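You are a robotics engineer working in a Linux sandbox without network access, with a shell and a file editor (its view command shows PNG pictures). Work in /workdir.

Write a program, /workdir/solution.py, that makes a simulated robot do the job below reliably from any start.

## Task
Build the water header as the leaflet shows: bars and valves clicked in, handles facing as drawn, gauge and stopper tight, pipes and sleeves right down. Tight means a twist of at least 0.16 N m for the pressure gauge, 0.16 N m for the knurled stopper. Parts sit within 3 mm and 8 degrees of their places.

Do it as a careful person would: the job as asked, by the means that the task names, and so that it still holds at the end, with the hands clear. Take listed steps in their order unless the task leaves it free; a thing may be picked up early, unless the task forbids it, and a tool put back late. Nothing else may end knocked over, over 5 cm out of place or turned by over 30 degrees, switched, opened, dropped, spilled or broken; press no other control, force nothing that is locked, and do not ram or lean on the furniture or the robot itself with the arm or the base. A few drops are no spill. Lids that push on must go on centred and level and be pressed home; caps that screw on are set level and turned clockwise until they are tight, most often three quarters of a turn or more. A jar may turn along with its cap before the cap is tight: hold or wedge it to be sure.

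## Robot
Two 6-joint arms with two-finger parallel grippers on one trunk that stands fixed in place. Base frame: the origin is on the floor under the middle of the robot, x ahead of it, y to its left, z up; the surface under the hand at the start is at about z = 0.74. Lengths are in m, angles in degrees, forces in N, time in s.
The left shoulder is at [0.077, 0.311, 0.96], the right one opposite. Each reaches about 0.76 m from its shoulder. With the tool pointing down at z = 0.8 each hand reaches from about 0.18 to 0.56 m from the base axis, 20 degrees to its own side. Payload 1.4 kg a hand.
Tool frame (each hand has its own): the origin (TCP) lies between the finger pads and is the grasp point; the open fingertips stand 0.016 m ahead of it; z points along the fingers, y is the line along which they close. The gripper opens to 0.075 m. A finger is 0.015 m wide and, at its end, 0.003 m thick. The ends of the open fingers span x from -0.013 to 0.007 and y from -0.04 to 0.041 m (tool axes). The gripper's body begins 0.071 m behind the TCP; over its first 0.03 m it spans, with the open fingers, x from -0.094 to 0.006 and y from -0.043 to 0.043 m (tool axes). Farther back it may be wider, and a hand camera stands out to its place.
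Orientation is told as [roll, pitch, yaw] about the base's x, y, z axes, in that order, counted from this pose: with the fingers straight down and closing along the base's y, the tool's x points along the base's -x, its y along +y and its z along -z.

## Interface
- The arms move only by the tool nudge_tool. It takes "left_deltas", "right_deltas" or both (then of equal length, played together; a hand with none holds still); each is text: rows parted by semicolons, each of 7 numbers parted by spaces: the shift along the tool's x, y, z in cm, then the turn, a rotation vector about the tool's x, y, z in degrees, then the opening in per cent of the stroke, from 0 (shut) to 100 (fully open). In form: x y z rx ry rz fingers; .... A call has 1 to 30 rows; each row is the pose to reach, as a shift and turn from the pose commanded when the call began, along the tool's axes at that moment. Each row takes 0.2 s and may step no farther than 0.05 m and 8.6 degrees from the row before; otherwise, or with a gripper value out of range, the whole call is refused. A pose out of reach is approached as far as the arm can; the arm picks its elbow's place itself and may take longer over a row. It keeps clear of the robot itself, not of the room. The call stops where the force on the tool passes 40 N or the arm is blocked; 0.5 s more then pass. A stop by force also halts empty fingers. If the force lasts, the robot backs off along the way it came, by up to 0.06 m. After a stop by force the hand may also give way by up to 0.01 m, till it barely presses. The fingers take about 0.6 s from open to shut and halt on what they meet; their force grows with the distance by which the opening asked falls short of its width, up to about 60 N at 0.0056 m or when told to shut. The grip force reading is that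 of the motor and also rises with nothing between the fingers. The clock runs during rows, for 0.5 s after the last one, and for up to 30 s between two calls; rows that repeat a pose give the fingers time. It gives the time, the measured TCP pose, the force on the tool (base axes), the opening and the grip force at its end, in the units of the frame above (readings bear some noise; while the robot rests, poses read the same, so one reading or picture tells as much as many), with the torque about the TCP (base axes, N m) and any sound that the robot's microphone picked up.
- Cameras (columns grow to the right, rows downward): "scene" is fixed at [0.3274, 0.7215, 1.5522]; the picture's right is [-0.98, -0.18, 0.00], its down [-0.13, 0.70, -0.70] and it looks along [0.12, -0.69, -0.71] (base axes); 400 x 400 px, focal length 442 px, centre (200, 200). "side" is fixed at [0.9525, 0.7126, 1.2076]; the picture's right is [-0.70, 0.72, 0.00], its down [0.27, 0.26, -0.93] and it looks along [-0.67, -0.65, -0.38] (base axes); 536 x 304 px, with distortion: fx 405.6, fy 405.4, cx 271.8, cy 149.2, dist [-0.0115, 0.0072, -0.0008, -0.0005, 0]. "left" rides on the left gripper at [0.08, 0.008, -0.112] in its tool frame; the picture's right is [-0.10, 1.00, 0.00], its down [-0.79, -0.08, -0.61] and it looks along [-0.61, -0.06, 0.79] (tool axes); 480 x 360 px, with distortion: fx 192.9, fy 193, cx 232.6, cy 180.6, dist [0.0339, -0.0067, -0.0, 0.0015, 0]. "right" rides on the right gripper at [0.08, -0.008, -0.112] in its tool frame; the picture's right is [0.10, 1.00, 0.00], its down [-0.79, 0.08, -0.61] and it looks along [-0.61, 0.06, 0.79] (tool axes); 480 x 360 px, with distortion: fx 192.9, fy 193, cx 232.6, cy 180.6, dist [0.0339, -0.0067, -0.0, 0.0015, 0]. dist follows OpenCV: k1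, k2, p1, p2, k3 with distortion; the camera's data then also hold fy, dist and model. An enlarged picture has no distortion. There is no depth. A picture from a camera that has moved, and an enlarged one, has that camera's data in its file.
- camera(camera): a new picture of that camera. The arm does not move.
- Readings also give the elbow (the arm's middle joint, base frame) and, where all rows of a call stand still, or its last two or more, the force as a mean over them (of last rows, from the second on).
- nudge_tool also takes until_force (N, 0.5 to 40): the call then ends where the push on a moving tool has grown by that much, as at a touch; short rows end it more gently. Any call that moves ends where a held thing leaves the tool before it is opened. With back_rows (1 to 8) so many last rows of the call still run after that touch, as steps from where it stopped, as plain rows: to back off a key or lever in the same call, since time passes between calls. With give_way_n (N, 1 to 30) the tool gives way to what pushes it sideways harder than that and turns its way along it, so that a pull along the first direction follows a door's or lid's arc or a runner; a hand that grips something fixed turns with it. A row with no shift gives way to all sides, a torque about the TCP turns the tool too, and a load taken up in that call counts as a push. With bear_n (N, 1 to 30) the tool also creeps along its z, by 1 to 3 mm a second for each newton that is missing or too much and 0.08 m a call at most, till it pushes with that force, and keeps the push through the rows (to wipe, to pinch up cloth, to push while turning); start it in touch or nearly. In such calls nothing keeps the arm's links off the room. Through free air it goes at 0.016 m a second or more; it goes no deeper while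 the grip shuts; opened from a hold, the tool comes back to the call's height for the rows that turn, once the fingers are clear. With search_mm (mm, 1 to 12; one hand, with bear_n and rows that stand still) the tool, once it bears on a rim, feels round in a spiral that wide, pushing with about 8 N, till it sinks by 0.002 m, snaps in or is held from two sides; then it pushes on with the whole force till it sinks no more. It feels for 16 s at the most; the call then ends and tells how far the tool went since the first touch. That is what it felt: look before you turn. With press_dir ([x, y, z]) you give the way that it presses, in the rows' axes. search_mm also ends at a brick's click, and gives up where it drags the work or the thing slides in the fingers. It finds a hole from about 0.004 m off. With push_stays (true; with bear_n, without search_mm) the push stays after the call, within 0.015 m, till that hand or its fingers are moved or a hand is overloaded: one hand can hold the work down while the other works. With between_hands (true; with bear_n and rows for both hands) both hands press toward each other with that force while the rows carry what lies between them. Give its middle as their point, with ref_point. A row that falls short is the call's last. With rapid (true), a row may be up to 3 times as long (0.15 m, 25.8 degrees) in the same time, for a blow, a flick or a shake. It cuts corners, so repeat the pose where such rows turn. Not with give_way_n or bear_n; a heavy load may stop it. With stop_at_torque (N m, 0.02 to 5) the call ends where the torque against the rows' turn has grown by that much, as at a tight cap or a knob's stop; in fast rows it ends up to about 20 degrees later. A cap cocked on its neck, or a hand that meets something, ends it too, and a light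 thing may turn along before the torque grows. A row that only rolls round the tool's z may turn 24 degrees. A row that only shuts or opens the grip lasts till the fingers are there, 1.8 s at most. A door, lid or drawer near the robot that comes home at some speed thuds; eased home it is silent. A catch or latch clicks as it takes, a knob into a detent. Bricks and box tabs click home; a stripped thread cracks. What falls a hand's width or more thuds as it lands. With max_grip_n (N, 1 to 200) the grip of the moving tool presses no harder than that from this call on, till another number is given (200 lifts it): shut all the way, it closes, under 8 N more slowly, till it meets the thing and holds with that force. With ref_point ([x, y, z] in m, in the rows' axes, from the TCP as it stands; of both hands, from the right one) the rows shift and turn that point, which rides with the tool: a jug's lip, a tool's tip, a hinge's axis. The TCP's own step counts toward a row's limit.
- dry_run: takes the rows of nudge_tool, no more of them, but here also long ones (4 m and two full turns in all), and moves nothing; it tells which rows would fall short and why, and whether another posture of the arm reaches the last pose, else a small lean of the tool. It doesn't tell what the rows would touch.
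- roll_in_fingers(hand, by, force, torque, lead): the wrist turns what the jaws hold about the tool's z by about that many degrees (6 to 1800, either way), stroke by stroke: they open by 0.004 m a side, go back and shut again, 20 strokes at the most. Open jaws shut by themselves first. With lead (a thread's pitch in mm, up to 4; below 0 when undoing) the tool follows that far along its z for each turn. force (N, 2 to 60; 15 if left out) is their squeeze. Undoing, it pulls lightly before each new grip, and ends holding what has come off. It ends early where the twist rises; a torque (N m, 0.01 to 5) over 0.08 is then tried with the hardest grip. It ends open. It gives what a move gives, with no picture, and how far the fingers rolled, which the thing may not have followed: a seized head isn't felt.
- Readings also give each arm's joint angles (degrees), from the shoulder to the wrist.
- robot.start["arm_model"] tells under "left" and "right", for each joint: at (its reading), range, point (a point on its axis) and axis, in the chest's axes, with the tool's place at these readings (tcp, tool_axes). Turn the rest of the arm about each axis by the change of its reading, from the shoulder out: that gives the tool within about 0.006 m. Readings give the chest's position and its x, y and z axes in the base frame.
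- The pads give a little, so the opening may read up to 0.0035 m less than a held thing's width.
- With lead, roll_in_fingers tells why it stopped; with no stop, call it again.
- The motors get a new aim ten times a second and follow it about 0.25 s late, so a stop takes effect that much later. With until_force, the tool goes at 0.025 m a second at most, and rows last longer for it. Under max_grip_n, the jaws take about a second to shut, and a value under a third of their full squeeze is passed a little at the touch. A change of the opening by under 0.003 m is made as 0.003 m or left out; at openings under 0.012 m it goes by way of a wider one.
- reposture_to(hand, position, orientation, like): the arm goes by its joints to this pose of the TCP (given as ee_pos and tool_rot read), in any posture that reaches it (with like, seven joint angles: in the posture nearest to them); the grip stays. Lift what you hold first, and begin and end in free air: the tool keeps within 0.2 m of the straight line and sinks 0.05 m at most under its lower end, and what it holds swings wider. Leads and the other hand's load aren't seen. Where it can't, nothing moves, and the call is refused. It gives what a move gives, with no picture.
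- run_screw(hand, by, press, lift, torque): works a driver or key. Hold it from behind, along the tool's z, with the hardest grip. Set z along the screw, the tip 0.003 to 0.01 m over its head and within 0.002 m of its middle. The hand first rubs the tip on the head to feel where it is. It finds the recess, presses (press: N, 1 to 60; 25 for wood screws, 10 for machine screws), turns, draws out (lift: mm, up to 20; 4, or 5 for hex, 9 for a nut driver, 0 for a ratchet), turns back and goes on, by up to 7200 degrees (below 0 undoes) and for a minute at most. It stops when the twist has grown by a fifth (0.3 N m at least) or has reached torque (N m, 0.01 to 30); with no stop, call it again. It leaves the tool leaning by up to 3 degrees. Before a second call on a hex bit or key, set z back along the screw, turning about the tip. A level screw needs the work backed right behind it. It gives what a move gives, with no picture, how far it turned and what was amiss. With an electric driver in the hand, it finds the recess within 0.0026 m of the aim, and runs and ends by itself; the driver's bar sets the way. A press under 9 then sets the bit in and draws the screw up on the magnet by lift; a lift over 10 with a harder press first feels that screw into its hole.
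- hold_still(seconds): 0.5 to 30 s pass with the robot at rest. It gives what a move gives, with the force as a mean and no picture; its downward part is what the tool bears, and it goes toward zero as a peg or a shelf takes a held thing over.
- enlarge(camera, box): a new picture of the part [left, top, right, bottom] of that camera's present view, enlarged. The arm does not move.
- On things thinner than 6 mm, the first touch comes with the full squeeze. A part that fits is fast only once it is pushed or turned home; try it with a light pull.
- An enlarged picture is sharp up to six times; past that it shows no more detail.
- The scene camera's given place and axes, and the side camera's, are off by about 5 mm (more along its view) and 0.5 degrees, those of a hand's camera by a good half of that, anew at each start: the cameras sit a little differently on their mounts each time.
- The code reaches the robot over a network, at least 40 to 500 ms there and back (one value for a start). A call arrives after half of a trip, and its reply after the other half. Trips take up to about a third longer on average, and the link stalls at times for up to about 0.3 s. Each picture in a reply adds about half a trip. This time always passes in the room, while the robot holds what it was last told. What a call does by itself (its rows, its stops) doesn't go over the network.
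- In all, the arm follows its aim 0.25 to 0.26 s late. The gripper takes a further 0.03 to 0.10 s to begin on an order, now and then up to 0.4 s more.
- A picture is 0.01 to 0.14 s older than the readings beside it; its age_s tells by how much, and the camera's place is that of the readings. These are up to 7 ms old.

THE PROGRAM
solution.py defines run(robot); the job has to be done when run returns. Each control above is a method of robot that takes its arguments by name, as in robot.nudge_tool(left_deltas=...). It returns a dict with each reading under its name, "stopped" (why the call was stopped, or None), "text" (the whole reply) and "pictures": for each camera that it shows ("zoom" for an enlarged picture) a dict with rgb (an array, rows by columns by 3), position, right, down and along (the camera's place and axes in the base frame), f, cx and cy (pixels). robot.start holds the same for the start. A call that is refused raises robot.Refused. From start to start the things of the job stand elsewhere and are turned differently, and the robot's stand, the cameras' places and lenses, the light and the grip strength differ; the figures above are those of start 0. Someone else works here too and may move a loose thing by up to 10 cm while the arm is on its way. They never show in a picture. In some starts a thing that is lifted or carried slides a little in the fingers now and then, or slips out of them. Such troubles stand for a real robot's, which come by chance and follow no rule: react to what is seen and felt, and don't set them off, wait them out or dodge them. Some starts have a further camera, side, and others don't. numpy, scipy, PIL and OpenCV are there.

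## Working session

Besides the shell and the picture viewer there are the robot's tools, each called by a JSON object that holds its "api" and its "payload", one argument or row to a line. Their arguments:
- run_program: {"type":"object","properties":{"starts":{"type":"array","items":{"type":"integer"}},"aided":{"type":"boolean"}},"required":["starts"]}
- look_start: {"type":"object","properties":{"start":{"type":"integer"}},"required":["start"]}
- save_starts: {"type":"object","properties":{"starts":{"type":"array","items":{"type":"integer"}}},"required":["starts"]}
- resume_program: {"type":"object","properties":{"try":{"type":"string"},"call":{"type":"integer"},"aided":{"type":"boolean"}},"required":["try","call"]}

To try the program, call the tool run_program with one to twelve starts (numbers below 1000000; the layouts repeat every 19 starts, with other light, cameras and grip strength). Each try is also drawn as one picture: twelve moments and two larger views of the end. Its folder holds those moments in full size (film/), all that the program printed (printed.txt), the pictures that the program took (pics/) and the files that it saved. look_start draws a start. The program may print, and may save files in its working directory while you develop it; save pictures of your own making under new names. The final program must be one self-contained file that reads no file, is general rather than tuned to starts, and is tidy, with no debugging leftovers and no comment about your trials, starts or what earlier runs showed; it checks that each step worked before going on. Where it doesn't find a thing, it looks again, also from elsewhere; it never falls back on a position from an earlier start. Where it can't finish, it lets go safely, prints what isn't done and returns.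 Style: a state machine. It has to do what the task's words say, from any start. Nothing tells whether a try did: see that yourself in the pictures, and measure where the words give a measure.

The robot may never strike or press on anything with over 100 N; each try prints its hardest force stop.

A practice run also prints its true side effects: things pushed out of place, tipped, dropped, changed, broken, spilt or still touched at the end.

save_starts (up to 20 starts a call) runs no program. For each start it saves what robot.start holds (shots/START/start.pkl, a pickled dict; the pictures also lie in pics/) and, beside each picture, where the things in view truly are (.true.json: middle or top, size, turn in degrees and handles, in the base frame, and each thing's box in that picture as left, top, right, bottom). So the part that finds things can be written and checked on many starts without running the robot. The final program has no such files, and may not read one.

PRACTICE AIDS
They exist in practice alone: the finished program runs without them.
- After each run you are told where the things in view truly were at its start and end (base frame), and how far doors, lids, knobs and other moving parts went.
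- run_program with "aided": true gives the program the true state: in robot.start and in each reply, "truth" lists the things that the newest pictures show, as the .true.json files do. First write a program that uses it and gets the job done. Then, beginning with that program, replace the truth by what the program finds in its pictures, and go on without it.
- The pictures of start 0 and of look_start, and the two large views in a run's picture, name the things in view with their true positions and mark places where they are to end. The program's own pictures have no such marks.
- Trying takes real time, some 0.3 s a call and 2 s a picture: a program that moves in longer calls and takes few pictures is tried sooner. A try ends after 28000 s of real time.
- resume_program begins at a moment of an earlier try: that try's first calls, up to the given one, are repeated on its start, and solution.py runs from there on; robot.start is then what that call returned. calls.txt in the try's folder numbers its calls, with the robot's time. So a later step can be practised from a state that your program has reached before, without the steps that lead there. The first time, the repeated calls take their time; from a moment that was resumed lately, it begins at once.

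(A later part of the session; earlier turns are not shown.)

View /workdir/tmp/m.png

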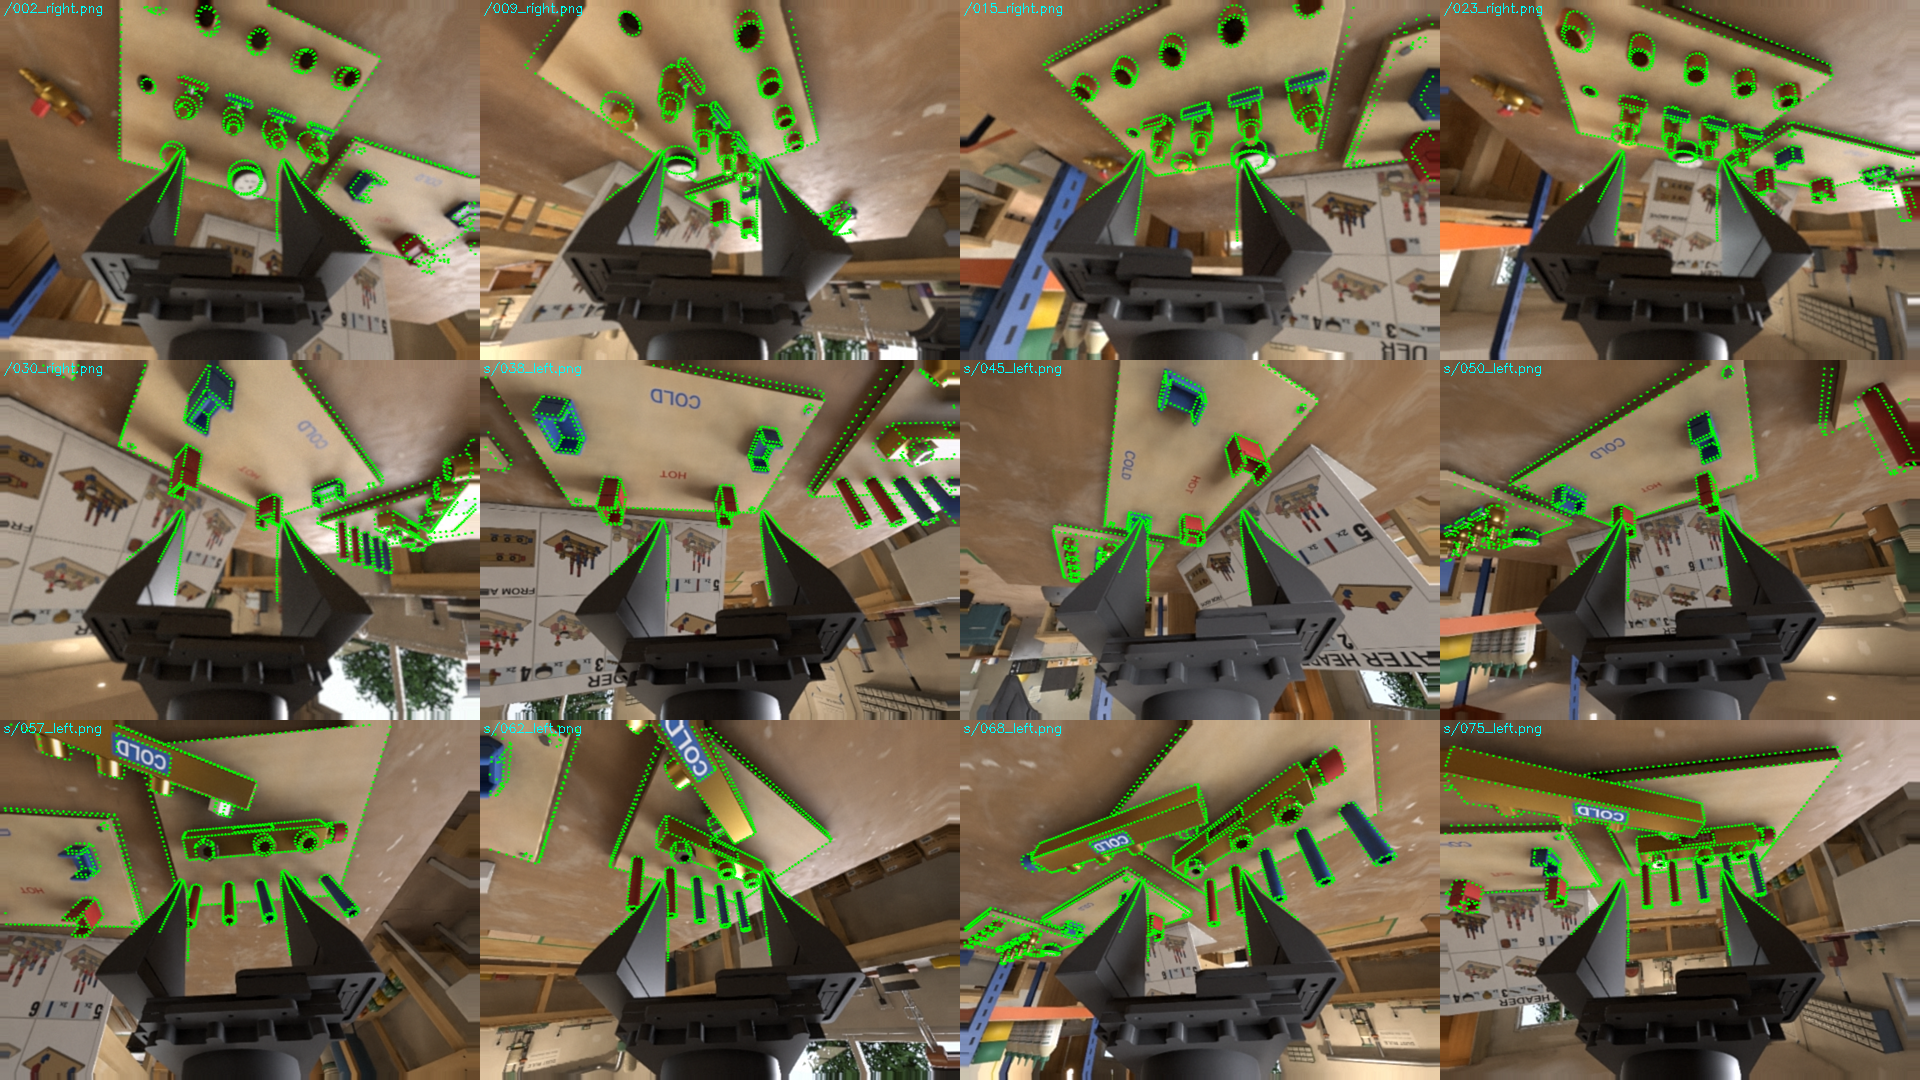

